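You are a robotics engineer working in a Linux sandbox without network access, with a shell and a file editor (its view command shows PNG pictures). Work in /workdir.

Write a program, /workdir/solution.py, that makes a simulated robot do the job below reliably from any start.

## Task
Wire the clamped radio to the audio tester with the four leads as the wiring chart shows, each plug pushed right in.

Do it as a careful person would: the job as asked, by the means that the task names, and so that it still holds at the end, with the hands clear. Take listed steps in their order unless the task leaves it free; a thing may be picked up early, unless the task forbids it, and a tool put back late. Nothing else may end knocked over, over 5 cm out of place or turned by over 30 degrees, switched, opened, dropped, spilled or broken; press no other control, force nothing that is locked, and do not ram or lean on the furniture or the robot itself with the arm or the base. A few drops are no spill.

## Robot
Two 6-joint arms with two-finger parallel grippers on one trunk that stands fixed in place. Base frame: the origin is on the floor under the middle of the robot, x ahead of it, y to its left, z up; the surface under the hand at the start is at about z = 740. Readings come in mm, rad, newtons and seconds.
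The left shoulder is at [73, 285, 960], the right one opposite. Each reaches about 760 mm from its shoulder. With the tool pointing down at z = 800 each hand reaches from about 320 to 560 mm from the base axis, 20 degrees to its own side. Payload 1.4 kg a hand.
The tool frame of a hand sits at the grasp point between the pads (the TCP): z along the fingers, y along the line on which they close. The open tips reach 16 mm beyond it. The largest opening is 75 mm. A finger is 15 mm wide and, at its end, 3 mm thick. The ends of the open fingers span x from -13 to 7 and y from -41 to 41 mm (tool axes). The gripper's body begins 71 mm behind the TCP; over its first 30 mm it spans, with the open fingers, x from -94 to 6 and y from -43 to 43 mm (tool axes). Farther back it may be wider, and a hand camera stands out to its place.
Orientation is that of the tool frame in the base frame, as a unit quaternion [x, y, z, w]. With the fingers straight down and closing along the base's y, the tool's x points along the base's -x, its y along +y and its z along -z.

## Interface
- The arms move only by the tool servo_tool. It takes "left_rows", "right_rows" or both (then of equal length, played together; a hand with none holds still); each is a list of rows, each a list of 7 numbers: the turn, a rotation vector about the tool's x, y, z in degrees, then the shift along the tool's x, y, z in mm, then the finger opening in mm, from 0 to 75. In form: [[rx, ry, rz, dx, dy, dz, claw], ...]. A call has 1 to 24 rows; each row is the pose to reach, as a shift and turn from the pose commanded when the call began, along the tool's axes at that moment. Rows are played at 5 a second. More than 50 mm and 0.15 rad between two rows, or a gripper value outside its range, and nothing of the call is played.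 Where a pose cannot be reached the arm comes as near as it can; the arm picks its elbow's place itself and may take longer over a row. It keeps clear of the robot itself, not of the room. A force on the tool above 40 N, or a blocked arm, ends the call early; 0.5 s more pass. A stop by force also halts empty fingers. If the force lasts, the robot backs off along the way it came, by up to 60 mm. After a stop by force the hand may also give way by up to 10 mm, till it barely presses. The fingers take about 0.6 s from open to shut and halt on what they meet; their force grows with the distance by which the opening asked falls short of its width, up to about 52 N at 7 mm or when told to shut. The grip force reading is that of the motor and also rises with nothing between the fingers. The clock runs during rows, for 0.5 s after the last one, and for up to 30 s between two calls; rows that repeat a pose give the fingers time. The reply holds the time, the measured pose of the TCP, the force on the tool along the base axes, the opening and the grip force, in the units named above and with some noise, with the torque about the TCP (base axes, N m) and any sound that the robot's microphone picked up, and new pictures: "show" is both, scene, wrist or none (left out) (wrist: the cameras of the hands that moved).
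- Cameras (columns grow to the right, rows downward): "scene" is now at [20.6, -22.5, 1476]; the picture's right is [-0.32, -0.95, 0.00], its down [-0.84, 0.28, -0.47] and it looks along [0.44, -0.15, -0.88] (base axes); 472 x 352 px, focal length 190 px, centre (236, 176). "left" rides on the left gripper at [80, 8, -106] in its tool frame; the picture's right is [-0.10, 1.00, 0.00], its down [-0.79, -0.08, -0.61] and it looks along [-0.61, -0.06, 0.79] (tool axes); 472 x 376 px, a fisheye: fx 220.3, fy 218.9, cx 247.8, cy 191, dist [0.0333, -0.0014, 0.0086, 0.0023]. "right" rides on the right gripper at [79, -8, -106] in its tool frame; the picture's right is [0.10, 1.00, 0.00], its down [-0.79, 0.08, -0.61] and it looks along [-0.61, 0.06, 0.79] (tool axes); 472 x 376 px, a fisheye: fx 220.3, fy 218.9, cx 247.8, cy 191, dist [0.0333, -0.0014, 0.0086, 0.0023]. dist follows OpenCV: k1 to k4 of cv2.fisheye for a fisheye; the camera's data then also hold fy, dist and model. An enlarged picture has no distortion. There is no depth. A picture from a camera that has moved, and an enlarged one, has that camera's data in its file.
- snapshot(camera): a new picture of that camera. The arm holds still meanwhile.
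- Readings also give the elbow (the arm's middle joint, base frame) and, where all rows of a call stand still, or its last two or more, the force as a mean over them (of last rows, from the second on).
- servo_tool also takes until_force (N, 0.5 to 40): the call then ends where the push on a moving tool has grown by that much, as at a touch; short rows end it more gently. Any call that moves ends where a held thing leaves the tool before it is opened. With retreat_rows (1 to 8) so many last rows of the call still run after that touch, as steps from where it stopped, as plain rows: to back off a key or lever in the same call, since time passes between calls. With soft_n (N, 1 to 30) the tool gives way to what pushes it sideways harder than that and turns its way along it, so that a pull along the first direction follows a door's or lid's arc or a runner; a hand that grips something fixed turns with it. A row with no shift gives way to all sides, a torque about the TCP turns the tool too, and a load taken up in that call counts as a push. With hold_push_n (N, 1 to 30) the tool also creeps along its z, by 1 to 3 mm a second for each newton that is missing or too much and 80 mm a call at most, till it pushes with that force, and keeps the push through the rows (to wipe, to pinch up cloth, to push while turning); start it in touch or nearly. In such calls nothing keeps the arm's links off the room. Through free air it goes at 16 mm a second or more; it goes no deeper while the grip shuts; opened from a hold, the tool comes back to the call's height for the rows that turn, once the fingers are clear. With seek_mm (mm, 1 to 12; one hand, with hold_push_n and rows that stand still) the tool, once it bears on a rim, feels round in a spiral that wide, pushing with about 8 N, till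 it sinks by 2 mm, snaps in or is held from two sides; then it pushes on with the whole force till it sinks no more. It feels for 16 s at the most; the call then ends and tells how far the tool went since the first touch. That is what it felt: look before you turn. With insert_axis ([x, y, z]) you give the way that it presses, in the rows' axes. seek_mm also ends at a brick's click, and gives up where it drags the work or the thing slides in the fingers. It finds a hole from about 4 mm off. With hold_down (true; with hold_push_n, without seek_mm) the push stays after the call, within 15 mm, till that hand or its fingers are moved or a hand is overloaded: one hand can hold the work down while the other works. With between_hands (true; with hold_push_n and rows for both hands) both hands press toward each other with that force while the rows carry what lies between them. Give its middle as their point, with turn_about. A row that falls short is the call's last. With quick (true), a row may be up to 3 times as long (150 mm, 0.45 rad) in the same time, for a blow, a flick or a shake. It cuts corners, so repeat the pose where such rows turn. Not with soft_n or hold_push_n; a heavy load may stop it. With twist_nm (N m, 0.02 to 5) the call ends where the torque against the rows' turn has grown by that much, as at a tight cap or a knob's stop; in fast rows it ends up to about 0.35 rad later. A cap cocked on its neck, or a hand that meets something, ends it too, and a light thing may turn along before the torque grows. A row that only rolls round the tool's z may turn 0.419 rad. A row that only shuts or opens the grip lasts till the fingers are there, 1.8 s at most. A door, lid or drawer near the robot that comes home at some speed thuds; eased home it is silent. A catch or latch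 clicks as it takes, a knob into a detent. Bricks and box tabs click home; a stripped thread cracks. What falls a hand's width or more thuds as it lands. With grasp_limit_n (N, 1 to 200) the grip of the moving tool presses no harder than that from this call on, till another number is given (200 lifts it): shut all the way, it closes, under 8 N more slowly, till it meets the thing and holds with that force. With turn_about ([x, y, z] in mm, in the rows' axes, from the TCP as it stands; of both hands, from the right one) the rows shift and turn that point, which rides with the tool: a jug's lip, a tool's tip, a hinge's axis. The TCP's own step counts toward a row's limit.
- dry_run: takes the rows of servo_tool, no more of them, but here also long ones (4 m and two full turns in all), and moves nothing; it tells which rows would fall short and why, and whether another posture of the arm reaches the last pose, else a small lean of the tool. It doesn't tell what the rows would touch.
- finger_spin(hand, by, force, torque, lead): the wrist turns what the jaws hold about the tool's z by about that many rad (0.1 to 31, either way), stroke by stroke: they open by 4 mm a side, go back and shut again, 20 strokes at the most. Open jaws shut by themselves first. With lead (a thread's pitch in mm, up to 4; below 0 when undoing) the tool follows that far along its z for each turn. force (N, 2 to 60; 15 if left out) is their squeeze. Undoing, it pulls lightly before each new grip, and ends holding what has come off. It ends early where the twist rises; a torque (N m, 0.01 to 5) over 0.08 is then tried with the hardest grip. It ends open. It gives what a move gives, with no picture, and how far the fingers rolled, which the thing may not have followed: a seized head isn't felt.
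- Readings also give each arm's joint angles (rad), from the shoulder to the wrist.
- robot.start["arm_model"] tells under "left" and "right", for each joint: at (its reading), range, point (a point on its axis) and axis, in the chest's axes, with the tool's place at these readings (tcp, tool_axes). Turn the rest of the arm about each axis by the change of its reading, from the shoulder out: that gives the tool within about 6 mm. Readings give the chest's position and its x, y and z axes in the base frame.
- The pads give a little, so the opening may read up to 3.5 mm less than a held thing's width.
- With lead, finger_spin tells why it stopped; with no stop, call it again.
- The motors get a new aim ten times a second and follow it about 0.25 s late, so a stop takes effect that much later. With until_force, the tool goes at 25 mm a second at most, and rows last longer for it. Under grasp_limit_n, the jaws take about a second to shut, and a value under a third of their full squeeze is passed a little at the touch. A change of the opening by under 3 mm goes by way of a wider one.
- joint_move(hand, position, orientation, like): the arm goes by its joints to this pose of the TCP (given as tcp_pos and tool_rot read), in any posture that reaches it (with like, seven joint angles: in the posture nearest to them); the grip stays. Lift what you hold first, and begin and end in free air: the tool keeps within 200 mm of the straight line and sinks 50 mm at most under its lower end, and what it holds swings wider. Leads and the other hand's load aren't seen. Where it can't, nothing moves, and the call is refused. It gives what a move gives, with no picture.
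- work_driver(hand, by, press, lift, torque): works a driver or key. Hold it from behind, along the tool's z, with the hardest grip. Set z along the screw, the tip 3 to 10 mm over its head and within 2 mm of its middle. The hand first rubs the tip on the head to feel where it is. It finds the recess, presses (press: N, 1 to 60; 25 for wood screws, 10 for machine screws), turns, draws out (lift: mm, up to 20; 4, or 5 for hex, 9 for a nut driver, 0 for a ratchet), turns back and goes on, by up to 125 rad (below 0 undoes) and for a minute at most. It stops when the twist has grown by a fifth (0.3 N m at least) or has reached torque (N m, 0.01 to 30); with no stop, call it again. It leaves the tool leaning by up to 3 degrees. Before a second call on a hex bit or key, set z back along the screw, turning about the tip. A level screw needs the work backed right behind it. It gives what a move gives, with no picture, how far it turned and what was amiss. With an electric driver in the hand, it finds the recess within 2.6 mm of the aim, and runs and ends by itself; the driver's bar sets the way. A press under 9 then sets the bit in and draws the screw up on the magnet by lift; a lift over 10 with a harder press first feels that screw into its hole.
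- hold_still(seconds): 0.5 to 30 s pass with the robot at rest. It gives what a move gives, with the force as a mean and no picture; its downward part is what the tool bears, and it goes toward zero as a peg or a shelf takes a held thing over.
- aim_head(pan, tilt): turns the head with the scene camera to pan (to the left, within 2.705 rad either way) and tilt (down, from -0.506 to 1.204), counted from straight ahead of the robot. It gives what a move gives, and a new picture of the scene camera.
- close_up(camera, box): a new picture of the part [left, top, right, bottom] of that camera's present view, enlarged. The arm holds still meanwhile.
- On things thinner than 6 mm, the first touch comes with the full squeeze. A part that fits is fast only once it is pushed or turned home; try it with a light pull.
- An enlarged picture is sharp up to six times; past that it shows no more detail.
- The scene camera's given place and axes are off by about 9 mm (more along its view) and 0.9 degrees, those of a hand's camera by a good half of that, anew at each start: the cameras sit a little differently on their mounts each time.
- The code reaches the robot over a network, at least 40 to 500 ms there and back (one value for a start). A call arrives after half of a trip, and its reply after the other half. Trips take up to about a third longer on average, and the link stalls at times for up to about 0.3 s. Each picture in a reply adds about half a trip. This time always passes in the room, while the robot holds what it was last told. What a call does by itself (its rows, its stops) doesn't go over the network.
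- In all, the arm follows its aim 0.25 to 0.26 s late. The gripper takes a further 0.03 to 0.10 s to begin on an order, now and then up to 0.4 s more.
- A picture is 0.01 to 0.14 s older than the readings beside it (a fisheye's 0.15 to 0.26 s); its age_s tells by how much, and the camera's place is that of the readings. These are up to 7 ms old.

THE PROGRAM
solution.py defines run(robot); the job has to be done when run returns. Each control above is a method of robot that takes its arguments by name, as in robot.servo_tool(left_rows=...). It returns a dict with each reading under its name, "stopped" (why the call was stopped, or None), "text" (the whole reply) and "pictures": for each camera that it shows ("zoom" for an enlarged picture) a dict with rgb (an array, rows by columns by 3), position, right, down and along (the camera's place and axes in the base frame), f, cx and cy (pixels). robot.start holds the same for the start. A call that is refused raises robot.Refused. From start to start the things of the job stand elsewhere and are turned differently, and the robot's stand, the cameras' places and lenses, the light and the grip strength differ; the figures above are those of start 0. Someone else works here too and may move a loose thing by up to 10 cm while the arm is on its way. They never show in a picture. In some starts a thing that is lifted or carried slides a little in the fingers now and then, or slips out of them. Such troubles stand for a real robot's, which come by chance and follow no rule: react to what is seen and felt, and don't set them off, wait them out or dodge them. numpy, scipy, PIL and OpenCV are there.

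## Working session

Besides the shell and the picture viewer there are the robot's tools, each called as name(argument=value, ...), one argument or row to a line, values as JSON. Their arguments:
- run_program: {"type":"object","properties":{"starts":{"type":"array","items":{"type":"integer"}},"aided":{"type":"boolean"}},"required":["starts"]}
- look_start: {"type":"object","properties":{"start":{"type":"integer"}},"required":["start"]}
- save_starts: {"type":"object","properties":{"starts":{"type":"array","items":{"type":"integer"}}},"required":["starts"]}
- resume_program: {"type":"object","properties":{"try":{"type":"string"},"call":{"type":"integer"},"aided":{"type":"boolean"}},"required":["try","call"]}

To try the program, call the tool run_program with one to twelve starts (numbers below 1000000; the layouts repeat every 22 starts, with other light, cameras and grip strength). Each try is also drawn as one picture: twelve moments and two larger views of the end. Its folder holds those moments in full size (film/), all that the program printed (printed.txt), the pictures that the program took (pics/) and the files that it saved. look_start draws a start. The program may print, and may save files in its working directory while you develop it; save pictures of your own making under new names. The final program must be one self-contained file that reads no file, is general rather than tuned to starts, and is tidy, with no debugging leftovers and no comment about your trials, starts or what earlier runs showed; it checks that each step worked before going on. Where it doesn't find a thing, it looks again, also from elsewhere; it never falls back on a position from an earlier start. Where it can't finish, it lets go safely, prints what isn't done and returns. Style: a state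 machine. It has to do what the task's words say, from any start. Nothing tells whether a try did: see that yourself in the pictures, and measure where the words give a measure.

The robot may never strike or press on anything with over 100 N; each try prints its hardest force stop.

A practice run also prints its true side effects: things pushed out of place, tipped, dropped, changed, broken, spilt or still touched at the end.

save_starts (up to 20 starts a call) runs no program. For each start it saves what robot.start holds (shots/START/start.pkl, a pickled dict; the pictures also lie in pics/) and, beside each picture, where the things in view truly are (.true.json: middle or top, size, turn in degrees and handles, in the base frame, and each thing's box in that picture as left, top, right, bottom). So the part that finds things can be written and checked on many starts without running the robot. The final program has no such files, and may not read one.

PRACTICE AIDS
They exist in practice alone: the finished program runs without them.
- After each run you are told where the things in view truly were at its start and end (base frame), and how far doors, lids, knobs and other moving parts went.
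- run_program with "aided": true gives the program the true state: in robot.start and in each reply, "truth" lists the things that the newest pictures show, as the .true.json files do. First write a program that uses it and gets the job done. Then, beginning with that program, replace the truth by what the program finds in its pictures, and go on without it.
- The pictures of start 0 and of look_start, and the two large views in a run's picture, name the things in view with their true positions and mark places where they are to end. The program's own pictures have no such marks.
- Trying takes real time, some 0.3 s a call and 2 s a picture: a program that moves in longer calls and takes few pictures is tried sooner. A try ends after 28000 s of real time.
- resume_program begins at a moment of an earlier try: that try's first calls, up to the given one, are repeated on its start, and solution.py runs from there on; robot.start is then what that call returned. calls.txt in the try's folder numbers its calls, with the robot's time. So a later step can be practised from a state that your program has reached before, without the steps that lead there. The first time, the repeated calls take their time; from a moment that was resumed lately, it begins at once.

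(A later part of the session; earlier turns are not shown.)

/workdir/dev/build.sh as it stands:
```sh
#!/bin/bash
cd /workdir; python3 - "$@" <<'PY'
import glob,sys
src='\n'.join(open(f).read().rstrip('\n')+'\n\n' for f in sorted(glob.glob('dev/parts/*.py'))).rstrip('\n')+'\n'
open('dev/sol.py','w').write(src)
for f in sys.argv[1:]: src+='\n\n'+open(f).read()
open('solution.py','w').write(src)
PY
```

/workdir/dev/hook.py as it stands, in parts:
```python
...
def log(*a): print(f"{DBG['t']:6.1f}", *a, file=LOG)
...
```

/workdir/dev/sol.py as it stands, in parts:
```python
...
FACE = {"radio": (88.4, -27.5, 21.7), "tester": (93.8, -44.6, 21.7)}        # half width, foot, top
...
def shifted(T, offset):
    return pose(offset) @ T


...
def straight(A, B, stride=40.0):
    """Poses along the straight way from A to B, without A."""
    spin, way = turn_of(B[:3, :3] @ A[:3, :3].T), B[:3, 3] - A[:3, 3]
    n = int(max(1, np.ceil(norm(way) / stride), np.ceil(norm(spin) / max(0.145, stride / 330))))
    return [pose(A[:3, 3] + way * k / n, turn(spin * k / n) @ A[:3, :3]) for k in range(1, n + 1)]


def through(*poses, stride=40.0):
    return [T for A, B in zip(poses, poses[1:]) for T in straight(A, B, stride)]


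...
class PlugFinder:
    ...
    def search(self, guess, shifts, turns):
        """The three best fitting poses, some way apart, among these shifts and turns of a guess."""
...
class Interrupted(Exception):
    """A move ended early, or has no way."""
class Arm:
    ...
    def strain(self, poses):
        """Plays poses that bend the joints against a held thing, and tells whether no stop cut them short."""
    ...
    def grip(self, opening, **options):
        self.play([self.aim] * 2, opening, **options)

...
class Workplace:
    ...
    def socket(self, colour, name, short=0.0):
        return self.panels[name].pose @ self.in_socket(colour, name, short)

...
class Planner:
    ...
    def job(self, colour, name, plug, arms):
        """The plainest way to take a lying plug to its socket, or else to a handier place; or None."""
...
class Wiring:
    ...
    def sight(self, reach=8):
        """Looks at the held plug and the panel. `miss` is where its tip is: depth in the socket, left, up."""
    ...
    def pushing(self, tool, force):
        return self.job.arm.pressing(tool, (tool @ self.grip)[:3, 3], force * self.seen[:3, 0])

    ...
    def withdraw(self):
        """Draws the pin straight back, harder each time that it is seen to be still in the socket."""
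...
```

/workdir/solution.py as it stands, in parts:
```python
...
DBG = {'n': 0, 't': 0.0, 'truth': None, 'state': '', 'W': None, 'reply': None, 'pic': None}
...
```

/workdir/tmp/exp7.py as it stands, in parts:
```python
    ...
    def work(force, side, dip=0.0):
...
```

```bash
cd /workdir; cp -r dev/parts dev/parts_051; bash dev/brief.sh 051_start373; bash dev/brief.sh 051_start363 | tail -6; grep -h "note" runs/051_*/log.txt | cut -c1-160; grep "miss" runs/051_start363/log.txt | grep "true 49[5-9] -89" | cut -c1-120; python3 dev/t_jam.py 051; python3 dev/t_sock.py 051 050 | grep True
```

```text
== 051_start373
~
32.7 [8] white right -> tester lean 30 roll 14 at [ 463.3 -425.7] -84 |bbb~bb h...E.P*.S. OK
107.9 [21] white right -> radio lean 40 roll 0 at [449.8 -53.7] 30 |bbb h....E.P.*.S. OK
180.8 [34] yellow right -> tester lean 25 roll 0 at [ 385.3 -421.2] -84 |bbbb h....E.P*.S [stop].. OK
255.7 [48] yellow right -> radio lean 30 roll 0 at [364.3  13.8] 90 |bbb h....E.P*.S. OK
327.1 [60] red right -> tester lean 25 roll 0 at [ 331.3 -436.2] -90 |bbb h....E.P*.S [stop].. OK
397.5 [73] red right -> radio lean 35 roll 0 at [334.3  78.3] 90 |~b~bbb h~...E.P*.S~. OK
477.5 [85] tug black left [551.8 186.2] by [-187.9  -68.4] | shut 3.2 5.3
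521.2 [88] black left -> radio lean 30 roll 0 at [479.8 141.3] 24 |bbb h~...E.P.*.S. OK
591.1 [100] black left -> tester RELAY lean 35 roll 0 spot [379.8 -56.7] 34 at [526.3 106.8] -6 |bbb laid
632.8 [104] black right -> tester lean 35 roll 0 at [385.3 -44.7] 48 |bbbbb h.......E.P. [stop].* [stop]~.S [stop]. [stop]..<.~? h...E.<. h....E.<. !!back_off the plug does not go in
782.0 [140] black right -> tester lean 35 roll 0 at [ 407.8 -344.7] 6 |bbbb h...E.P. [stop]. [stop].G.....P*.S. OK b1.0 w1.0 y1.0 w1.0 y1.0 r1.0 b1.0 r1.0
875.1 END seated 8 rounds 13 calls 476 pics 204 real 1780 cpu 185
339.6 [69] red right -> radio lean 30 roll 0 at [306.7 -27.4] 102 |b~~~bbb h...E.P*.S. OK
404.3 [81] tug black left [517.5  96.9] by [-200.    0.] | shut 3.2 5.1
445.0 [84] tug black left [441.3  34. ] by [-150.    0.] | shut 1.8 50.5
483.4 [86] black left -> radio lean 30 roll 0 at [491.2  76.1] 24 |bbb h...E.P*~.S. OK
539.4 [97] black right -> tester lean 35 roll 0 at [446.2  46.1] 18 |bbb h....E.P..* [stop].S [stop]. [stop].. OK w1.0 b1.0 b1.0 y1.0 y1.0 r1.0 r1.0 w1.0
608.4 END seated 8 rounds 11 calls 373 pics 160 real 1263 cpu 165
 525.2   [95] miss [32.8  0.2 -0.5] tilt [-0.4  0.2  0.2] true 497 -89 786 yaw 0 tilt 91
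 529.3   [96] miss [32.2 -0.4 -1. ] tilt [-0.2  0.3  0.1] true 497 -89 786 yaw 0 tilt 91
red 24 first 24 second 0 third 0 none 0
yellow 24 first 17 second 7 third 0 none 0
white 24 first 22 second 2 third 0 none 0
black 25 first 15 second 6 third 2 none 2
true nose-down -2 1 first 0 later 1 none 0
true nose-down -1 6 first 3 later 3 none 0
true nose-down 0 12 first 10 later 0 none 2
true nose-down 1 2 first 2 later 0 none 0
true nose-down 2 1 first 0 later 1 none 0
true nose-down 4 2 first 0 later 2 none 0
true nose-down 5 1 first 0 later 1 none 0
051_start361 yellow right radio 30 0 4/0.3/-4 | 9/0.8/-3 * 14/1.4/-3 13/1.6/-3 RELEASE
051_start361 yellow right tester 25 0 0/0.4/-3 | 3/1.9/-1 * 14/0.5/-1 B12 14/1.3/0 B12 14/1.7/1 14/0.8/-1 RELEASE
051_start361 black left radio 35 0 11/0.8/4 | 19/1.8/4 * 31/-0.8/2 31/-0.8/2 RELEASE
051_start361 black right tester 25 0 12/0.6/2 | 20/2.8/3 * 31/-0.0/2 B11 31/-1.1/2 B11 32/-0.9/1 32/-1.5/1 RELEASE
051_start363 yellow right radio 30 -21 3/0.3/-5 | 9/0.7/-5 * 13/0.7/-4 B12 13/1.5/-2 14/0.5/-2 RELEASE
051_start363 yellow right tester 30 0 4/0.0/-3 | 12/0.1/-3 * 14/1.1/-2 B12 14/1.0/-2 15/0.4/-2 RELEASE
051_start363 black right tester 35 0 9/1.1/-1 | 25/1.2/-2 25/0.7/0 * B12 31/-1.3/1 B11 29/-0.9/2 B12 31/-2.4/1 31/-1.1/2 RELEASE
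051_start365 yellow left radio 25 0 3/-0.3/-4 | 11/0.6/-3 * 14/0.3/-3 14/1.1/-2 RELEASE
051_start365 black left radio 35 -14 33/0.0/0 | 32/0.0/0 32/0.0/0 RELEASE
051_start366 yellow right tester 25 0 2/0.3/-3 | 11/0.2/-3 * 15/0.6/-3 B12 14/0.7/-2 15/0.2/-2 RELEASE
051_start366 black right tester 30 7 23/0.3/-1 | 26/0.1/0 * B12 30/-1.1/0 B12 30/-1.3/0 B12 32/-1.5/0 32/-1.6/0 RELEASE
051_start367 black left radio 35 0 11/0.6/5 | 17/2.2/6 * 32/-0.8/2 32/-0.3/3 RELEASE
051_start368 yellow right radio 25 0 4/-0.2/-3 | 11/0.8/-1 * 15/0.5/-1 15/0.6/-1 RELEASE
051_start370 black right radio 35 0 12/0.6/-2 | 24/0.8/-2 * 32/-1.3/2 32/-0.9/2 RELEASE
051_start371 black left radio 35 0 35/-0.5/0 | 36/-0.7/0 36/-0.3/0 RELEASE
051_start372 white left radio 20 0 5/-0.5/-4 | 11/0.6/-3 * 15/0.9/-3 15/0.9/-2 RELEASE
051_start373 white right radio 40 0 3/0.1/-3 | 11/0.4/-3 * 13/0.8/-2 13/0.5/-3 RELEASE
051_start373 black left radio 30 0 12/0.4/4 | 19/1.7/5 * 32/-1.0/2 33/-0.0/2 RELEASE
051_start373 black right tester 35 0 8/1.6/-1 | 23/1.5/-1 B12 24/-1.6/-2 * B12 27/-2.0/1 B11 27/-0.7/1 B11 26/0.5/1 28/-0.4/0 BACK_OFF
(False, 'left', True, 0) 1 first 0 none 0 blocked 0.00 short {0: 1}
(False, 'left', True, 40) 1 first 0 none 0 blocked 0.00 short {0: 1}
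(False, 'left', True, 80) 1 first 1 none 0 blocked 0.00 short {0: 1}
(False, 'left', True, 120) 2 first 2 none 0 blocked 0.00 short {-1: 1, 0: 1}
(False, 'left', True, 160) 1 first 1 none 0 blocked 0.00 short {0: 1}
(False, 'right', True, -400) 6 first 5 none 0 blocked 0.04 short {0: 6}
(False, 'right', True, -320) 9 first 9 none 0 blocked 0.04 short {0: 5, -1: 4}
(False, 'right', True, -280) 10 first 10 none 0 blocked 0.03 short {-1: 1, 0: 9}
(False, 'right', True, -240) 6 first 6 none 0 blocked 0.00 short {0: 5, -1: 1}
(False, 'right', True, -200) 4 first 4 none 0 blocked 0.00 short {-1: 2, 0: 2}
(False, 'right', True, -160) 8 first 6 none 0 blocked 0.03 short {0: 8}
(False, 'right', True, -120) 10 first 9 none 0 blocked 0.00 short {0: 10}
(False, 'right', True, -80) 5 first 4 none 0 blocked 0.00 short {0: 5}
(False, 'right', True, -40) 9 first 9 none 0 blocked 0.00 short {0: 6, -1: 3}
(False, 'right', True, 0) 4 first 4 none 0 blocked 0.00 short {0: 4}
(False, 'right', True, 40) 1 first 1 none 0 blocked 0.00 short {0: 1}
(True, 'left', False, -40) 1 first 1 none 0 blocked 0.00 short {0: 1}
(True, 'left', False, 0) 4 first 4 none 0 blocked 0.00 short {0: 4}
(True, 'left', False, 80) 5 first 1 none 0 blocked 0.00 short {0: 5}
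(True, 'left', True, -80) 5 first 5 none 0 blocked 0.00 short {0: 5}
(True, 'left', True, -40) 3 first 1 none 0 blocked 0.00 short {0: 3}
(True, 'left', True, 0) 1 first 0 none 1 blocked 0.00 short {0: 1}
(True, 'left', True, 80) 2 first 2 none 0 blocked 0.00 short {0: 2}
(True, 'left', True, 120) 1 first 0 none 1 blocked 0.00 short {0: 1}
(True, 'right', False, -360) 2 first 2 none 0 blocked 0.00 short {0: 2}
(True, 'right', False, -320) 4 first 4 none 0 blocked 0.00 short {0: 4}
(True, 'right', False, -280) 5 first 1 none 0 blocked 0.55 short {0: 5}
(True, 'right', False, -40) 1 first 1 none 0 blocked 0.00 short {0: 1}
(True, 'right', True, -440) 6 first 5 none 0 blocked 0.08 short {0: 6}
(True, 'right', True, -360) 4 first 3 none 0 blocked 0.17 short {0: 3}
(True, 'right', True, -320) 1 first 1 none 0 blocked 0.00 short {0: 1}
(True, 'right', True, -280) 2 first 1 none 0 blocked 0.33 short {-1: 1, 0: 1}
(True, 'right', True, -240) 1 first 1 none 0 blocked 0.00 short {0: 1}
(True, 'right', True, -80) 1 first 0 none 0 blocked 0.00 short {0: 1}
```

View /workdir/runs/051_start363/film.png

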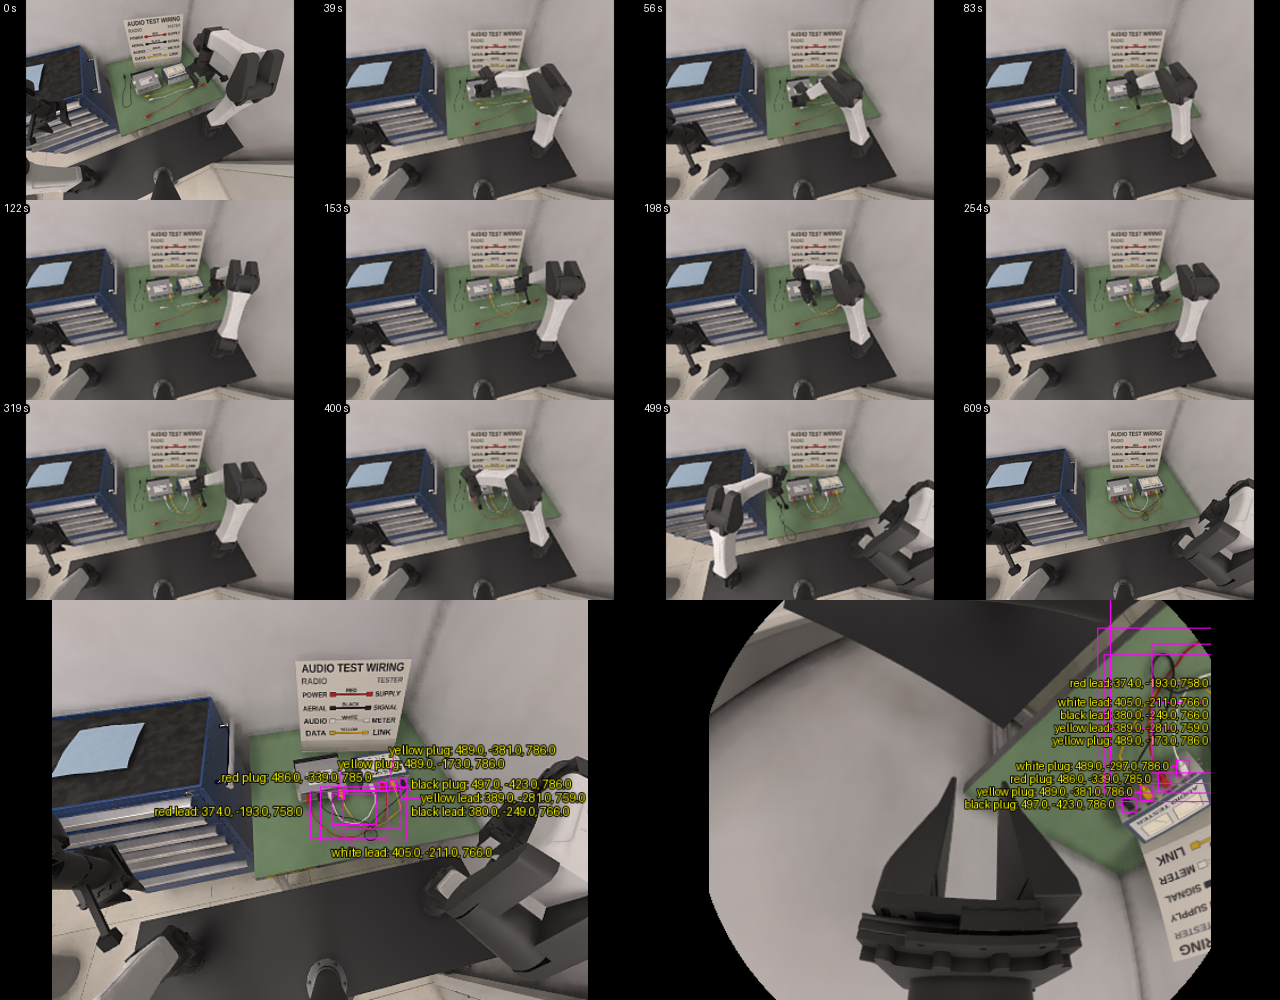

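```bash
cd /workdir; awk '$1>=645 && $1<=872' runs/051_start373/log.txt | grep -v "sway\|changed by" | cut -c1-160
```

```text
 649.1   [105] bench  q 0.74 0.86 at [396.3 -19.7 750.5] 47 rel [ 19.5   9.4 -62.7  -1.3   1.8  -1.1]  true 394 -46 748 yaw 46 tilt 85
 652.6   [106] bench  q 0.87 0.84 at [383.6 -35.6 760.8] 47 rel [-20.7  -1.1  -8.2  -1.   -0.6   0.3]  true 394 -46 748 yaw 47 tilt 87
 654.8   [107] bench  q 0.85 0.85 at [385.7 -36.9 763.1] 47 rel [ -1.4  -0.  -15.7  -0.6  -1.    0.6]  true 394 -46 748 yaw 47 tilt 87
 657.2   [108] bench  q 0.80 0.88 at [383.1 -38.3 762.8] 48 rel [-4.3  0.6 -0.8 -0.4 -0.1  0.8]  true 394 -46 748 yaw 47 tilt 87
 659.1   [109] bench  q 0.79 0.78 at [383.4 -38.5 763.2] 49 rel [-2.4  0.5  0.3  0.3 -1.5  1.7]  true 394 -46 748 yaw 48 tilt 87
 662.3   shut 14.5 11.6
 665.9   gap 13.8
 669.0   [110] hand  q 0.69 0.77 at [ 384.7 -365.   833.9] 2 rel [-3.2 -0.1 -0.   0.  -1.6  0. ] [-0.9 -0.3] true 395 -358 827 yaw 0 tilt 63
 671.3   [111] miss [-37.2   7.1  15.1] tilt [ 0.9  1.5 -1.1] true 433 -366 807 yaw -1 tilt 88
 674.9   [112] miss [-12.4   3.8   7.2] tilt [0.5 1.  0.3] true 457 -370 796 yaw 1 tilt 89
 677.0   [113] miss [-7.6  2.9 -0.6] tilt [0.5 1.1 0.4] true 462 -371 788 yaw 1 tilt 89
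 679.2   [114] miss [-7.3  2.5 -1.3] tilt [0.5 0.9 0.4] true 462 -371 787 yaw 1 tilt 90
 681.1   [115] miss [-7.   2.3 -0.1] tilt [0.2 1.3 0.3] true 462 -371 788 yaw 1 tilt 90
 683.1   [116] miss [-6.5  2.1  1.3] tilt [0.2 0.5 0.4] true 463 -371 788 yaw 1 tilt 92
 685.0   [117] miss [-7.3  1.7  0.4] tilt [0.3 0.2 0.1] true 462 -372 787 yaw 1 tilt 92
 685.0 ENTER
 689.0   [118] miss [ 8.3  0.2 -1.3] tilt [0.3 1.6 0.2] true 477 -373 786 yaw 0 tilt 91
 689.0 PUSH
 693.6   [119] miss [23.  -0.1 -0.7] tilt [-0.2  1.5  0.2] true 493 -373 786 yaw 0 tilt 91
 697.7   stopped in row 12 (right hand): the arm was blocked; the commanded pose is 
 697.7   [120] miss [23.6  0.1  1. ] tilt [ 0.7 -1.6  0.3] true 493 -373 785 yaw 0 tilt 92
 701.6   heard snap
 701.6   stopped in row 12 (right hand): the arm was blocked; the commanded pose is 
 704.0   [121] miss [27.4  0.5  3.9] tilt [-0.5 -2.  -0.2] true 497 -373 786 yaw 0 tilt 89
 704.0 SEAT
 707.9   stopped in row 11 (right hand): the arm was blocked; the commanded pose is 
 707.9   [122] miss [27.   0.   2.7] tilt [ 0.  -0.7 -0.4] true 497 -373 787 yaw 0 tilt 89
 712.0   stopped in row 11 (right hand): the arm was blocked; the commanded pose is 
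 712.0   [123] miss [25.8  0.   2.2] tilt [ 0.3  0.5 -0.5] true 495 -373 787 yaw 0 tilt 89
 717.0   [124] miss [27.8  0.3  2.2] tilt [ 0.2 -0.4 -0.3] true 497 -373 786 yaw 0 tilt 90
 717.0 BACK_OFF
 719.7   [125] miss [26.8  0.1  7.7] tilt [-0.3 -8.7  0.2] true 496 -373 785 yaw 0 tilt 92
 725.9   [126] sight NONE 0
 728.7   [127] hand  q 0.58 0.55 at [ 395.1 -370.   834.9] 1 rel [-1.5  0.1  0.6  0.  -1.5 -0.1] [0.8 0.3] true 400 -365 825 yaw 0 tilt 47
 730.9   [128] miss [-35.7   2.9  19.6] tilt [ 0.4  6.7 -1.9] true 430 -369 804 yaw -1 tilt 70
 735.4   [129] miss [-10.5   1.3  -0.5] tilt [0.5 0.6 0.3] true 456 -372 780 yaw 0 tilt 77
 737.5   [130] miss [-9.  -0.3  1.2] tilt [0.2 0.3 0.1] true 458 -373 781 yaw 0 tilt 77
 737.5 ENTER
 741.4   [131] miss [ 1.5  0.5 -2. ] tilt [-0.1  2.2 -0.1] true 468 -373 779 yaw 0 tilt 75
 741.4 BACK_OFF
 744.3   [132] miss [-16.9   4.2  -8.8] tilt [0.  3.8 0.1] true 450 -369 773 yaw 0 tilt 74
 746.8   [133] hand  q 0.52 0.50 at [ 383.4 -371.8  833.6] 0 rel [-1.9 -0.1  1.   0.  -1.6 -0. ] [0.5 0.7] true 389 -365 824 yaw 0 tilt 44
 749.2   [134] miss [-35.6   1.6  17.7] tilt [-0.2  6.8 -1.2] true 431 -371 801 yaw -1 tilt 70
 753.3   [135] miss [-11.7   0.5  -3.1] tilt [0.3 0.6 0.2] true 456 -373 777 yaw 0 tilt 77
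 755.4   [136] miss [-5.2 -1.6  1.5] tilt [-0.1 -0.1  0.2] true 462 -375 781 yaw 0 tilt 77
 757.6   [137] miss [-6.7 -0.  -0.1] tilt [-0.  -0.2  0. ] true 461 -373 779 yaw 0 tilt 78
 757.6 ENTER
 761.8   [138] miss [ 1.4 -0.  -6.8] tilt [ 0.1  2.4 -0.1] true 468 -373 774 yaw 0 tilt 75
 761.8 BACK_OFF
 764.8   [139] miss [-15.6   2.8 -12.1] tilt [ 0.1  3.1 -0.1] true 451 -372 769 yaw 0 tilt 74
 764.8 !! back_off Interrupted the plug does not go in
 764.8 RECOVER
 782.0 [140] JOB black right -> tester cost 53.2 lean 35 roll 0 at [ 407.8 -344.7] 6 true 426 -349 747 yaw 31 tilt 90
 797.3   [141] bench  q 0.76 0.76 at [ 420.1 -356.1  760.1] 8 rel [  3.9 -12.4 -56.6  -0.6  -3.4   1.1]  true 426 -349 747 yaw 31 tilt 90
 800.4   [142] bench  q 0.86 0.91 at [ 418.8 -357.3  757.5] 8 rel [  0.7  -3.2 -20.3  -1.1  -5.6   0.6]  true 426 -349 747 yaw 31 tilt 90
 802.9   [143] bench  q 0.94 0.98 at [ 416.9 -357.4  756.9] 8 rel [-3.9  1.4 -3.4 -0.7 -5.3  0. ]  true 426 -349 747 yaw 31 tilt 90
 804.6   [144] bench  q 0.94 0.96 at [ 416.4 -356.5  757.4] 8 rel [-2.1  0.6 -0.5 -0.9 -5.3  0. ]  true 426 -349 747 yaw 31 tilt 90
 807.8   shut 14.5 11.8
 811.4   gap 13.9
 813.2   [145] hand  q 0.83 0.76 at [ 387.  -374.4  835.5] 1 rel [-0.9  0.1  0.8 -0.  -5.4  0.1] [1.4 1.3] true 395 -370 831 yaw 90 tilt 58
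 815.6   [146] miss [-35.2   3.2  18.2] tilt [ 0.4  0.2 -1.4] true 432 -369 811 yaw 93 tilt 84
 820.1   [147] miss [-16.4   0.2  -3.8] tilt [ 0.2  1.5 -1. ] true 450 -373 787 yaw 94 tilt 83
 822.4   [148] miss [-4.7  0.4  3.1] tilt [-0.1  0.1  0.3] true 462 -374 791 yaw 97 tilt 85
 822.4 ENTER
 826.2   [149] miss [9.7 0.2 1.4] tilt [0.1 0.8 0.3] true 476 -373 789 yaw 94 tilt 84
 826.2 PUSH
 830.8   [150] miss [12.3 -0.3  0.8] tilt [ 0.4  3.1 -0. ] true 479 -373 790 yaw 91 tilt 82
 834.8   stopped in row 12 (right hand): the arm was blocked; the commanded pose is 
 834.8   [151] miss [19.2 -0.2  2.3] tilt [ 0.2 -1.1 -0.2] true 486 -373 788 yaw 94 tilt 87
 838.8   stopped in row 11 (right hand): the arm was blocked; the commanded pose is 
 838.8   [152] miss [19.4 -0.1  2.3] tilt [ 0.2 -0.9 -0.4] true 486 -373 788 yaw 91 tilt 86
 838.8 REGRIP
 843.5   [153] miss [30.7  5.6 -0.4] tilt [ 1.2 -1.9  0.8] true 486 -373 786 yaw -77 tilt 91
 846.1   [154] miss [18.4  0.3  5.3] tilt [ 0. -0. -0.] true 486 -373 786 yaw -77 tilt 91
 848.3   [155] miss [18.8 -0.2  5.7] tilt [-0.2 -0.1  0.3] true 486 -373 786 yaw -77 tilt 91
 850.3   [156] miss [17.8 -0.7  0.8] tilt [-0.3 -0.1  0. ] true 486 -373 786 yaw -77 tilt 91
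 853.4   shut 14.3 12.2
 854.6   shut 13.8 55.9
 854.6   [157] miss [17.8 -0.2 -1.6] tilt [ 0.3  0.6 -0.1] true 486 -373 786 yaw -58 tilt 91
 854.6 PUSH
 859.4   heard snap
 859.4   [158] miss [29.1 -0.   0.2] tilt [-0.2 -0.4  0.3] true 497 -373 786 yaw -175 tilt 90
 859.4 SEAT
 864.3   [159] miss [29.  -0.1 -0. ] tilt [0.1 0.2 0.2] true 497 -373 786 yaw 86 tilt 90
 864.3 RELEASE
```

```bash
cd /workdir; python3 - <<'EOF'
import sys; sys.path.insert(0,'dev'); from sub import sub
sub('70_machine', ('''        """Draws the pin straight back, harder each time that it is seen to be still in the socket."""
        arm = self.job.arm
        for force in (7, 12, 17, 22, 27):
            here, clear = arm.tool, shifted(arm.tool, -(max(self.miss[0], 0) + 16) * self.seen[:3, 0])
            pull = through(here, self.pushing(here, -force), clear) if self.miss[0] > 3 else straight(here, clear, 12)
            arm.strain(through(arm.aim, here, stride=12) + pull)
            if not self.sight(24) or self.miss[0] < -4:
                self.work.seated.discard(self.end)
                self.miss = None
                return
        raise Interrupted("the plug is stuck half way")

    def back_off(self):
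        """After a miss, begins anew; now and then from the mat, with a new grip."""
        self.withdraw()
        self.work.misses[self.end] += 1
        if self.regripped or self.work.misses[self.end] % 3 == 0:
''', '''        """Draws the pin straight back, harder each time that it stays in the socket; gives the force that it took."""
        arm, inward = self.job.arm, self.seen[:3, 0]
        clear = shifted(arm.tool, -(max(self.miss[0], 0) + 16) * inward)
        for force in (7, 12, 17, 22, 27):
            here = arm.tool
            pull = through(here, self.pushing(here, -force), clear) if self.miss[0] > 3 else straight(here, clear, 12)
            arm.strain(through(arm.aim, here, stride=12) + pull)
            if (arm.tool - clear)[:3, 3] @ inward < 12:
                self.work.seated.discard(self.end)
                self.miss = None
                return force
        raise Interrupted("the plug is stuck half way")

    def back_off(self):
        """After a miss, begins anew; with a new grip from the mat now and then, and if a hard pull has spoilt this one."""
        force = self.withdraw()
        self.work.misses[self.end] += 1
        if force > 10 or self.regripped or self.work.misses[self.end] % 3 == 0:
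'''), ("""self.robot.Refused, ValueError, IndexError) as""", """self.robot.Refused, ValueError, IndexError, cv2.error) as"""),
("half, foot, top = FACE[name]\n        y =", "half, _, top = FACE[name]\n        y ="),
('''"""After a miss, begins anew; with a new grip from the mat now and then, and if a hard pull has spoilt this one."""''',
 '''"""After a miss, begins anew; from the mat with a new grip now and then, and always after a hard pull."""'''))
EOF
bash dev/build.sh; awk 'length>120 {print FILENAME": "FNR": "length}' dev/parts/*.py; python3 - <<'EOF'
import re, glob, numpy as np
# how far short of the clear point the hand has come to rest after earlier withdrawals
v=[]
for f in glob.glob('/workdir/runs/05[01]_*/log.txt'):
    L=open(f).read().splitlines()
    for i,l in enumerate(L):
        if l.endswith('BACK_OFF'):
            a=[x for x in L[:i] if ' miss ' in x][-1]; b=[x for x in L[i:] if ' miss ' in x][0]
            g=lambda x: float(re.search(r'miss \[\s*(\S+)',x).group(1))
            v.append((g(a), round(g(b)-(g(a)-max(g(a),0)-16),1)))
print(sorted(v))
EOF
```

```text
[(-1.3, 1.1), (-0.7, 1.9), (-0.5, 2.4), (-0.1, 2.5), (0.9, 1.6), (1.2, 2.3), (1.3, 1.6), (1.4, 0.4), (1.4, 0.5), (1.5, -0.9), (1.5, 5.6), (1.6, 1.1), (1.6, 2.8), (2.2, 0.6), (2.8, 2.9), (3.2, 0.1), (3.2, 1.0), (3.6, 0.3), (4.0, 0.3), (4.1, 0.7), (4.2, 0.0), (27.8, 42.8)]
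```

```bash
cd /workdir; bash dev/build.sh; cp -r dev/parts dev/parts_052; grep -c "DBG\|pickle\|truth\|open(" solution.py; wc -l solution.py; md5sum solution.py; ls runs | grep -c "start10[0-9][0-9]"; ls shots | grep -c "^10[0-9][0-9]"
```

```text
0
2000 solution.py
dafd91b2059f667e282e1c80988c25dd  solution.py
0
0
```

run_program(
  starts=[1000,1001,1002,1003,1004,1005,1006,1007,1008,1009,1010,1011],
)

```text
start 1000: the program ran to its end; ended at 691 s after 364 calls; force stops 0; side effects: none; picture: runs/052_start1000/film.png
truly, at the start (base frame, mm): black lead middle [503.0, 85.0, 742.0]; black plug middle [681.0, 92.0, 747.0], turned -98.0 degrees; black plug middle [673.0, 33.0, 747.0], turned -97.0 degrees; red lead middle [316.0, -256.0, 743.0]; red plug middle [296.0, -2.0, 747.0], turned 4.0 degrees; red plug middle [335.0, -510.0, 747.0], turned -176.0 degrees; yellow lead middle [453.0, -193.0, 743.0]; yellow plug middle [445.0, 24.0, 747.0], turned 2.0 degrees; yellow plug middle [461.0, -410.0, 747.0], turned -179.0 degrees; white lead middle [471.0, -370.0, 743.0]; white plug middle [475.0, -198.0, 747.0], turned -2.0 degrees; white plug middle [461.0, -541.0, 747.0], turned 175.0 degrees; top tool cabinet drawer middle [607.0, 600.0, 872.0], slid to 0.0 (shut 0.0, open 375.0); second tool cabinet drawer middle [607.0, 600.0, 779.0], slid to 0.0 (shut 0.0, open 375.0)
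truly, at the end (base frame, mm): black lead middle [385.0, -257.0, 770.0]; black plug middle [497.0, -89.0, 786.0], turned -90.0 degrees; black plug middle [497.0, -423.0, 786.0], turned -90.0 degrees; red lead middle [374.0, -191.0, 757.0]; red plug middle [486.0, -47.0, 785.0], turned -90.0 degrees; red plug middle [486.0, -339.0, 785.0], turned -90.0 degrees; yellow lead middle [400.0, -265.0, 759.0]; yellow plug middle [489.0, -173.0, 786.0], turned -90.0 degrees; yellow plug middle [489.0, -381.0, 786.0], turned -90.0 degrees; white lead middle [406.0, -215.0, 762.0]; white plug middle [489.0, -131.0, 786.0], turned -90.0 degrees; white plug middle [489.0, -297.0, 785.0], turned -90.0 degrees
truly, parts that move: top tool cabinet drawer slides from 0 (shut) to 375 (open) mm: 0 at the start, 0 to 0 on the way, 0 at the end; second tool cabinet drawer slides from 0 (shut) to 375 (open) mm: 0 at the start, 0 to 0 on the way, 0 at the end

start 1001: the program ran to its end; ended at 1110 s after 598 calls; force stops 0; side effects: none; picture: runs/052_start1001/film.png
truly, at the start (base frame, mm): black lead middle [562.0, 55.0, 742.0]; black plug middle [732.0, 41.0, 747.0], turned -93.0 degrees; black plug middle [729.0, -19.0, 747.0], turned -93.0 degrees; red lead middle [355.0, -281.0, 743.0]; red plug middle [309.0, -30.0, 747.0], turned 10.0 degrees; red plug middle [400.0, -532.0, 747.0], turned -170.0 degrees; yellow lead middle [454.0, -290.0, 743.0]; yellow plug middle [464.0, -74.0, 747.0], turned -3.0 degrees; yellow plug middle [444.0, -507.0, 747.0], turned 177.0 degrees; white lead middle [418.0, -264.0, 743.0]; white plug middle [425.0, -92.0, 747.0], turned -2.0 degrees; white plug middle [411.0, -436.0, 747.0], turned 178.0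 degrees; top tool cabinet drawer middle [607.0, 600.0, 872.0], slid to 0.0 (shut 0.0, open 375.0); second tool cabinet drawer middle [607.0, 600.0, 779.0], slid to 0.0 (shut 0.0, open 375.0)
truly, at the end (base frame, mm): black lead middle [359.0, -257.0, 758.0]; black plug middle [497.0, -89.0, 786.0], turned -90.0 degrees; black plug middle [497.0, -423.0, 786.0], turned -90.0 degrees; red lead middle [389.0, -224.0, 763.0]; red plug middle [486.0, -48.0, 786.0], turned -88.0 degrees; red plug middle [486.0, -339.0, 785.0], turned -90.0 degrees; yellow lead middle [402.0, -278.0, 768.0]; yellow plug middle [489.0, -173.0, 786.0], turned -90.0 degrees; yellow plug middle [487.0, -381.0, 786.0], turned -90.0 degrees; white lead middle [419.0, -242.0, 768.0]; white plug middle [488.0, -131.0, 786.0], turned -89.0 degrees; white plug middle [489.0, -297.0, 786.0], turned -89.0 degrees
truly, parts that move: top tool cabinet drawer slides from 0 (shut) to 375 (open) mm: 0 at the start, 0 to 0 on the way, 0 at the end; second tool cabinet drawer slides from 0 (shut) to 375 (open) mm: 0 at the start, 0 to 0 on the way, 0 at the end
LINE_UP: something holds the plug back
TUG: no cable is between the fingers
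CARRY: the plug is not seen in the fingers
GRASP: the fingers did not shut on the plug alone

start 1002: the program ran to its end; ended at 624 s after 371 calls; force stops 0; side effects: none; picture: runs/052_start1002/film.png
truly, at the start (base frame, mm): black lead middle [402.0, 15.0, 742.0]; black plug middle [546.0, 121.0, 747.0], turned -63.0 degrees; black plug middle [572.0, 67.0, 747.0], turned -63.0 degrees; red lead middle [369.0, -277.0, 743.0]; red plug middle [308.0, -30.0, 747.0], turned 14.0 degrees; red plug middle [430.0, -524.0, 747.0], turned -166.0 degrees; yellow lead middle [483.0, -291.0, 744.0]; yellow plug middle [472.0, -75.0, 747.0], turned 1.0 degrees; yellow plug middle [482.0, -507.0, 747.0], turned 180.0 degrees; white lead middle [475.0, -372.0, 743.0]; white plug middle [434.0, -205.0, 747.0], turned 13.0 degrees; white plug middle [518.0, -538.0, 747.0], turned -163.0 degrees; top tool cabinet drawer middle [607.0, 600.0, 872.0], slid to 0.0 (shut 0.0, open 375.0); second tool cabinet drawer middle [607.0, 600.0, 779.0], slid to 0.0 (shut 0.0, open 375.0)
truly, at the end (base frame, mm): black lead middle [379.0, -258.0, 762.0]; black plug middle [497.0, -89.0, 786.0], turned -90.0 degrees; black plug middle [497.0, -423.0, 786.0], turned -90.0 degrees; red lead middle [378.0, -199.0, 756.0]; red plug middle [486.0, -47.0, 785.0], turned -90.0 degrees; red plug middle [486.0, -339.0, 785.0], turned -90.0 degrees; yellow lead middle [407.0, -286.0, 763.0]; yellow plug middle [489.0, -173.0, 786.0], turned -90.0 degrees; yellow plug middle [489.0, -381.0, 786.0], turned -90.0 degrees; white lead middle [410.0, -213.0, 761.0]; white plug middle [489.0, -131.0, 786.0], turned -90.0 degrees; white plug middle [489.0, -297.0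, 786.0], turned -90.0 degrees
truly, parts that move: top tool cabinet drawer slides from 0 (shut) to 375 (open) mm: 0 at the start, 0 to 0 on the way, 0 at the end; second tool cabinet drawer slides from 0 (shut) to 375 (open) mm: 0 at the start, 0 to 0 on the way, 0 at the end

start 1003: the program ran to its end; ended at 675 s after 439 calls; force stops 0; side effects: none; picture: runs/052_start1003/film.png
truly, at the start (base frame, mm): black lead middle [449.0, 306.0, 742.0]; black plug middle [626.0, 284.0, 747.0], turned -107.0 degrees; black plug middle [608.0, 227.0, 747.0], turned -107.0 degrees; red lead middle [314.0, -44.0, 743.0]; red plug middle [318.0, 211.0, 747.0], turned -1.0 degrees; red plug middle [309.0, -299.0, 747.0], turned 179.0 degrees; yellow lead middle [433.0, -128.0, 743.0]; yellow plug middle [385.0, 83.0, 747.0], turned 13.0 degrees; yellow plug middle [481.0, -340.0, 747.0], turned -167.0 degrees; white lead middle [455.0, -53.0, 743.0]; white plug middle [465.0, 119.0, 747.0], turned -3.0 degrees; white plug middle [445.0, -225.0, 748.0], turned 176.0 degrees
truly, at the end (base frame, mm): black lead middle [377.0, -55.0, 765.0]; black plug middle [497.0, 111.0, 786.0], turned -90.0 degrees; black plug middle [497.0, -223.0, 786.0], turned 156.0 degrees; red lead middle [374.0, 9.0, 758.0]; red plug middle [486.0, 153.0, 785.0], turned -90.0 degrees; red plug middle [487.0, -139.0, 785.0], turned -90.0 degrees; yellow lead middle [388.0, -65.0, 761.0]; yellow plug middle [489.0, 27.0, 786.0], turned -90.0 degrees; yellow plug middle [489.0, -181.0, 786.0], turned -90.0 degrees; white lead middle [406.0, -17.0, 766.0]; white plug middle [489.0, 69.0, 786.0], turned -90.0 degrees; white plug middle [489.0, -97.0,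 786.0], turned -90.0 degrees

start 1004: the program ran to its end; ended at 669 s after 452 calls; force stops 1, the hardest at 40 N; side effects: none; picture: runs/052_start1004/film.png
truly, at the start (base frame, mm): black lead middle [537.0, 188.0, 742.0]; red lead middle [290.0, -167.0, 743.0]; red plug middle [271.0, 86.0, 747.0], turned 4.0 degrees; red plug middle [308.0, -419.0, 747.0], turned -175.0 degrees; yellow lead middle [319.0, -56.0, 743.0]; yellow plug middle [364.0, 155.0, 747.0], turned -13.0 degrees; yellow plug middle [268.0, -265.0, 747.0], turned 169.0 degrees; white lead middle [416.0, -22.0, 743.0]; white plug middle [414.0, 150.0, 747.0], turned 1.0 degrees; white plug middle [418.0, -194.0, 747.0], turned -179.0 degrees; wiring chart middle [703.0, -184.0, 913.0], turned -96.0 degrees; top tool cabinet drawer middle [557.0, 750.0, 872.0], slid to 0.0 (shut 0.0, open 375.0)
truly, at the end (base frame, mm): black lead middle [340.0, -102.0, 776.0]; black plug middle [447.0, 61.0, 786.0], turned -90.0 degrees; black plug middle [447.0, -273.0, 786.0], turned -90.0 degrees; red lead middle [328.0, -55.0, 759.0]; red plug middle [437.0, 103.0, 786.0], turned -90.0 degrees; red plug middle [436.0, -189.0, 785.0], turned -90.0 degrees; yellow lead middle [336.0, -116.0, 761.0]; yellow plug middle [439.0, -23.0, 786.0], turned -90.0 degrees; yellow plug middle [439.0, -231.0, 786.0], turned -90.0 degrees; white lead middle [355.0, -60.0, 765.0]; white plug middle [439.0, 19.0, 786.0], turned -90.0 degrees; white plug middle [439.0, -147.0, 786.0], turned -90.0 degrees
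truly, parts that move: top tool cabinet drawer slides from 0 (shut) to 375 (open) mm: 0 at the start, 0 to 0 on the way, 0 at the end
GRASP: stopped in row 2 (right hand): the force on the tool passed its limit at 40 N (the readings are from after the stop); the commanded pose is now the measured one
CARRY: the plug sits too far back in the fingers
APPROACH: the plug is not seen from close by

start 1005: the program ran to its end; ended at 716 s after 390 calls; force stops 0; side effects: none; picture: runs/052_start1005/film.png
truly, at the start (base frame, mm): black lead middle [453.0, 332.0, 725.0]; black plug middle [621.0, 282.0, 748.0], turned -117.0 degrees; black plug middle [593.0, 228.0, 747.0], turned -117.0 degrees; red lead middle [397.0, -93.0, 743.0]; red plug middle [390.0, 161.0, 747.0], turned 2.0 degrees; red plug middle [405.0, -348.0, 747.0], turned -178.0 degrees; yellow lead middle [271.0, -192.0, 743.0]; yellow plug middle [314.0, 21.0, 747.0], turned -11.0 degrees; yellow plug middle [228.0, -405.0, 747.0], turned 169.0 degrees; white lead middle [319.0, -128.0, 743.0]; white plug middle [358.0, 39.0, 747.0], turned -17.0 degrees; white plug middle [302.0, -299.0, 747.0], turned 180.0 degrees; wiring chart middle [697.0, -206.0, 913.0], turned -103.0 degrees; top tool cabinet drawer middle [557.0, 750.0, 872.0], slid to 0.0 (shut 0.0, open 375.0)
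truly, at the end (base frame, mm): black lead middle [327.0, -105.0, 764.0]; black plug middle [447.0, 61.0, 786.0], turned -90.0 degrees; black plug middle [447.0, -273.0, 786.0], turned 173.0 degrees; red lead middle [329.0, -25.0, 758.0]; red plug middle [436.0, 103.0, 786.0], turned -89.0 degrees; red plug middle [436.0, -189.0, 785.0], turned -90.0 degrees; yellow lead middle [336.0, -124.0, 759.0]; yellow plug middle [439.0, -23.0, 786.0], turned -90.0 degrees; yellow plug middle [439.0, -231.0, 785.0], turned -90.0 degrees; white lead middle [356.0, -69.0, 763.0]; white plug middle [439.0, 19.0, 785.0], turned -90.0 degrees; white plug middle [439.0, -147.0, 786.0], turned -90.0 degrees
truly, parts that move: top tool cabinet drawer slides from 0 (shut) to 375 (open) mm: 0 at the start, 0 to 0 on the way, 0 at the end
APPROACH: the plug is not seen from close by

start 1006: the program ran to its end; ended at 662 s after 421 calls; force stops 0; side effects: none; picture: runs/052_start1006/film.png
truly, at the start (base frame, mm): black lead middle [500.0, 170.0, 742.0]; black plug middle [676.0, 146.0, 747.0], turned -107.0 degrees; black plug middle [658.0, 89.0, 747.0], turned -107.0 degrees; red lead middle [355.0, -212.0, 743.0]; red plug middle [349.0, 33.0, 747.0], turned 22.0 degrees; red plug middle [324.0, -463.0, 747.0], turned -177.0 degrees; yellow lead middle [382.0, -253.0, 744.0]; yellow plug middle [306.0, -55.0, 747.0], turned 20.0 degrees; yellow plug middle [405.0, -459.0, 747.0], turned -174.0 degrees; white lead middle [455.0, -296.0, 743.0]; white plug middle [427.0, -127.0, 747.0], turned 9.0 degrees; white plug middle [483.0, -466.0, 747.0], turned -171.0 degrees; top tool cabinet drawer middle [607.0, 650.0, 872.0], slid to 0.0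 (shut 0.0, open 375.0)
truly, at the end (base frame, mm): black lead middle [371.0, -203.0, 761.0]; black plug middle [497.0, -373.0, 786.0], turned -90.0 degrees; black plug middle [497.0, -39.0, 786.0], turned -90.0 degrees; red lead middle [375.0, -147.0, 758.0]; red plug middle [487.0, 3.0, 786.0], turned -90.0 degrees; red plug middle [487.0, -289.0, 785.0], turned -90.0 degrees; yellow lead middle [385.0, -222.0, 760.0]; yellow plug middle [489.0, -123.0, 785.0], turned -90.0 degrees; yellow plug middle [489.0, -331.0, 786.0], turned -90.0 degrees; white lead middle [406.0, -163.0, 763.0]; white plug middle [489.0, -81.0, 786.0], turned -90.0 degrees; white plug middle [489.0, -247.0, 786.0], turned -89.0 degrees
truly, parts that move: top tool cabinet drawer slides from 0 (shut) to 375 (open) mm: 0 at the start, 0 to 0 on the way, 0 at the end
TUG: no cable is between the fingers

start 1007: the program ran to its end; ended at 750 s after 471 calls; force stops 0; side effects: none; picture: runs/052_start1007/film.png
truly, at the start (base frame, mm): black lead middle [440.0, 272.0, 732.0]; black plug middle [604.0, 206.0, 747.0], turned -122.0 degrees; black plug middle [572.0, 155.0, 747.0], turned -122.0 degrees; red lead middle [379.0, -131.0, 743.0]; red plug middle [388.0, 122.0, 747.0], turned 0.0 degrees; red plug middle [374.0, -385.0, 747.0], turned 177.0 degrees; yellow lead middle [380.0, -103.0, 743.0]; yellow plug middle [343.0, 110.0, 747.0], turned 9.0 degrees; yellow plug middle [416.0, -316.0, 747.0], turned -171.0 degrees; white lead middle [363.0, -212.0, 744.0]; white plug middle [396.0, -44.0, 748.0], turned -14.0 degrees; white plug middle [339.0, -382.0, 747.0], turned 171.0 degrees; wiring chart middle [722.0, -73.0, 913.0], turned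 -85.0 degrees
truly, at the end (base frame, mm): black lead middle [300.0, -157.0, 756.0]; black plug middle [447.0, -323.0, 786.0], turned -90.0 degrees; red lead middle [328.0, -105.0, 757.0]; red plug middle [437.0, 53.0, 785.0], turned -90.0 degrees; red plug middle [436.0, -239.0, 785.0], turned -90.0 degrees; yellow lead middle [338.0, -162.0, 760.0]; yellow plug middle [439.0, -73.0, 786.0], turned -90.0 degrees; yellow plug middle [439.0, -281.0, 786.0], turned -90.0 degrees; white lead middle [355.0, -111.0, 765.0]; white plug middle [439.0, -31.0, 786.0], turned -90.0 degrees; white plug middle [439.0, -197.0, 786.0], turned -90.0 degrees
GRASP: the fingers do not get down to the plug
GRASP: the fingers do not get down to the plug
TUG: no cable is between the fingers
TUG: no cable is between the fingers

start 1008: the program ran to its end; ended at 535 s after 363 calls; force stops 0; side effects: none; picture: runs/052_start1008/film.png
truly, at the start (base frame, mm): black lead middle [312.0, 15.0, 742.0]; black plug middle [480.0, 74.0, 747.0], turned -80.0 degrees; black plug middle [490.0, 15.0, 747.0], turned -80.0 degrees; red lead middle [298.0, -233.0, 743.0]; red plug middle [282.0, 21.0, 747.0], turned 4.0 degrees; red plug middle [314.0, -488.0, 747.0], turned -176.0 degrees; yellow lead middle [386.0, -280.0, 743.0]; yellow plug middle [373.0, -63.0, 747.0], turned 4.0 degrees; yellow plug middle [400.0, -497.0, 747.0], turned -176.0 degrees; white lead middle [438.0, -232.0, 743.0]; white plug middle [413.0, -61.0, 747.0], turned 8.0 degrees; white plug middle [463.0, -402.0, 747.0], turned -172.0 degrees
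truly, at the end (base frame, mm): black lead middle [378.0, -256.0, 764.0]; black plug middle [497.0, -89.0, 786.0], turned -90.0 degrees; black plug middle [497.0, -423.0, 786.0], turned -90.0 degrees; red lead middle [373.0, -191.0, 757.0]; red plug middle [486.0, -47.0, 785.0], turned -90.0 degrees; red plug middle [486.0, -339.0, 785.0], turned -90.0 degrees; yellow lead middle [385.0, -273.0, 760.0]; yellow plug middle [489.0, -173.0, 786.0], turned -90.0 degrees; yellow plug middle [489.0, -381.0, 786.0], turned -90.0 degrees; white lead middle [406.0, -210.0, 764.0]; white plug middle [489.0, -131.0, 785.0], turned -90.0 degrees; white plug middle [489.0, -297.0, 786.0], turned -90.0 degrees

start 1009: the program ran to its end; ended at 673 s after 420 calls; force stops 0; side effects: none; picture: runs/052_start1009/film.png
truly, at the start (base frame, mm): black lead middle [342.0, 251.0, 739.0]; black plug middle [511.0, 197.0, 747.0], turned -117.0 degrees; black plug middle [484.0, 144.0, 747.0], turned -117.0 degrees; red lead middle [467.0, -223.0, 743.0]; red plug middle [479.0, 31.0, 747.0], turned -3.0 degrees; red plug middle [455.0, -478.0, 747.0], turned 177.0 degrees; yellow lead middle [355.0, -125.0, 743.0]; yellow plug middle [320.0, 90.0, 747.0], turned 9.0 degrees; yellow plug middle [390.0, -339.0, 747.0], turned -171.0 degrees; white lead middle [402.0, -263.0, 743.0]; white plug middle [400.0, -91.0, 747.0], turned 1.0 degrees; white plug middle [403.0, -435.0, 747.0], turned -179.0 degrees
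truly, at the end (base frame, mm): black lead middle [378.0, -155.0, 764.0]; black plug middle [497.0, -323.0, 786.0], turned -90.0 degrees; red lead middle [381.0, -77.0, 758.0]; red plug middle [486.0, 53.0, 785.0], turned -90.0 degrees; red plug middle [487.0, -239.0, 786.0], turned -90.0 degrees; yellow lead middle [385.0, -171.0, 760.0]; yellow plug middle [489.0, -73.0, 785.0], turned -90.0 degrees; yellow plug middle [489.0, -281.0, 786.0], turned -90.0 degrees; white lead middle [405.0, -113.0, 765.0]; white plug middle [489.0, -31.0, 786.0], turned -90.0 degrees; white plug middle [489.0, -197.0, 786.0], turned -90.0 degrees

start 1010: the program ran to its end; ended at 654 s after 383 calls; force stops 0; side effects: none; picture: runs/052_start1010/film.png
truly, at the start (base frame, mm): black lead middle [366.0, 297.0, 741.0]; black plug middle [535.0, 240.0, 747.0], turned -118.0 degrees; black plug middle [506.0, 187.0, 747.0], turned -118.0 degrees; red lead middle [422.0, -190.0, 744.0]; red plug middle [470.0, 56.0, 747.0], turned -5.0 degrees; red plug middle [381.0, -439.0, 747.0], turned 169.0 degrees; yellow lead middle [400.0, -134.0, 743.0]; yellow plug middle [380.0, 82.0, 747.0], turned 5.0 degrees; yellow plug middle [419.0, -350.0, 748.0], turned -175.0 degrees; white lead middle [438.0, -74.0, 743.0]; white plug middle [431.0, 95.0, 747.0], turned -5.0 degrees; white plug middle [449.0, -244.0, 747.0], turned 176.0 degrees
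truly, at the end (base frame, mm): black lead middle [387.0, -105.0, 769.0]; black plug middle [497.0, 61.0, 786.0], turned -90.0 degrees; black plug middle [497.0, -273.0, 786.0], turned -90.0 degrees; red lead middle [390.0, -63.0, 755.0]; red plug middle [487.0, 103.0, 786.0], turned -90.0 degrees; red plug middle [486.0, -189.0, 785.0], turned -90.0 degrees; yellow lead middle [386.0, -122.0, 759.0]; yellow plug middle [489.0, -23.0, 786.0], turned -91.0 degrees; yellow plug middle [489.0, -231.0, 786.0], turned -90.0 degrees; white lead middle [407.0, -62.0, 762.0]; white plug middle [489.0, 19.0, 786.0], turned -90.0 degrees; white plug middle [489.0, -147.0, 786.0], turned -90.0 degrees

start 1011: the program ran to its end; ended at 876 s after 508 calls; force stops 0; side effects: none; picture: runs/052_start1011/film.png
truly, at the start (base frame, mm): black lead middle [463.0, 184.0, 742.0]; black plug middle [638.0, 151.0, 747.0], turned -110.0 degrees; black plug middle [617.0, 95.0, 747.0], turned -110.0 degrees; red lead middle [338.0, -186.0, 743.0]; red plug middle [334.0, 68.0, 747.0], turned 1.0 degrees; red plug middle [341.0, -441.0, 747.0], turned -179.0 degrees; yellow lead middle [381.0, -212.0, 743.0]; yellow plug middle [366.0, 4.0, 747.0], turned 4.0 degrees; yellow plug middle [395.0, -429.0, 747.0], turned -176.0 degrees; white lead middle [460.0, -259.0, 743.0]; white plug middle [447.0, -88.0, 747.0], turned 4.0 degrees; white plug middle [473.0, -431.0, 747.0], turned -176.0 degrees
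truly, at the end (base frame, mm): black lead middle [437.0, -253.0, 781.0]; black plug middle [497.0, -39.0, 786.0], turned -90.0 degrees; black plug middle [497.0, -373.0, 786.0], turned -85.0 degrees; red lead middle [428.0, -143.0, 791.0]; red plug middle [487.0, 3.0, 786.0], turned 90.0 degrees; red plug middle [486.0, -289.0, 786.0], turned -89.0 degrees; yellow lead middle [385.0, -222.0, 761.0]; yellow plug middle [489.0, -123.0, 786.0], turned -90.0 degrees; yellow plug middle [489.0, -331.0, 786.0], turned -90.0 degrees; white lead middle [407.0, -162.0, 763.0]; white plug middle [489.0, -81.0, 785.0], turned -90.0 degrees; white plug middle [489.0, -247.0, 786.0], turned -90.0 degrees
LINE_UP: something holds the plug back
CARRY: the plug sits too far back in the fingers
```

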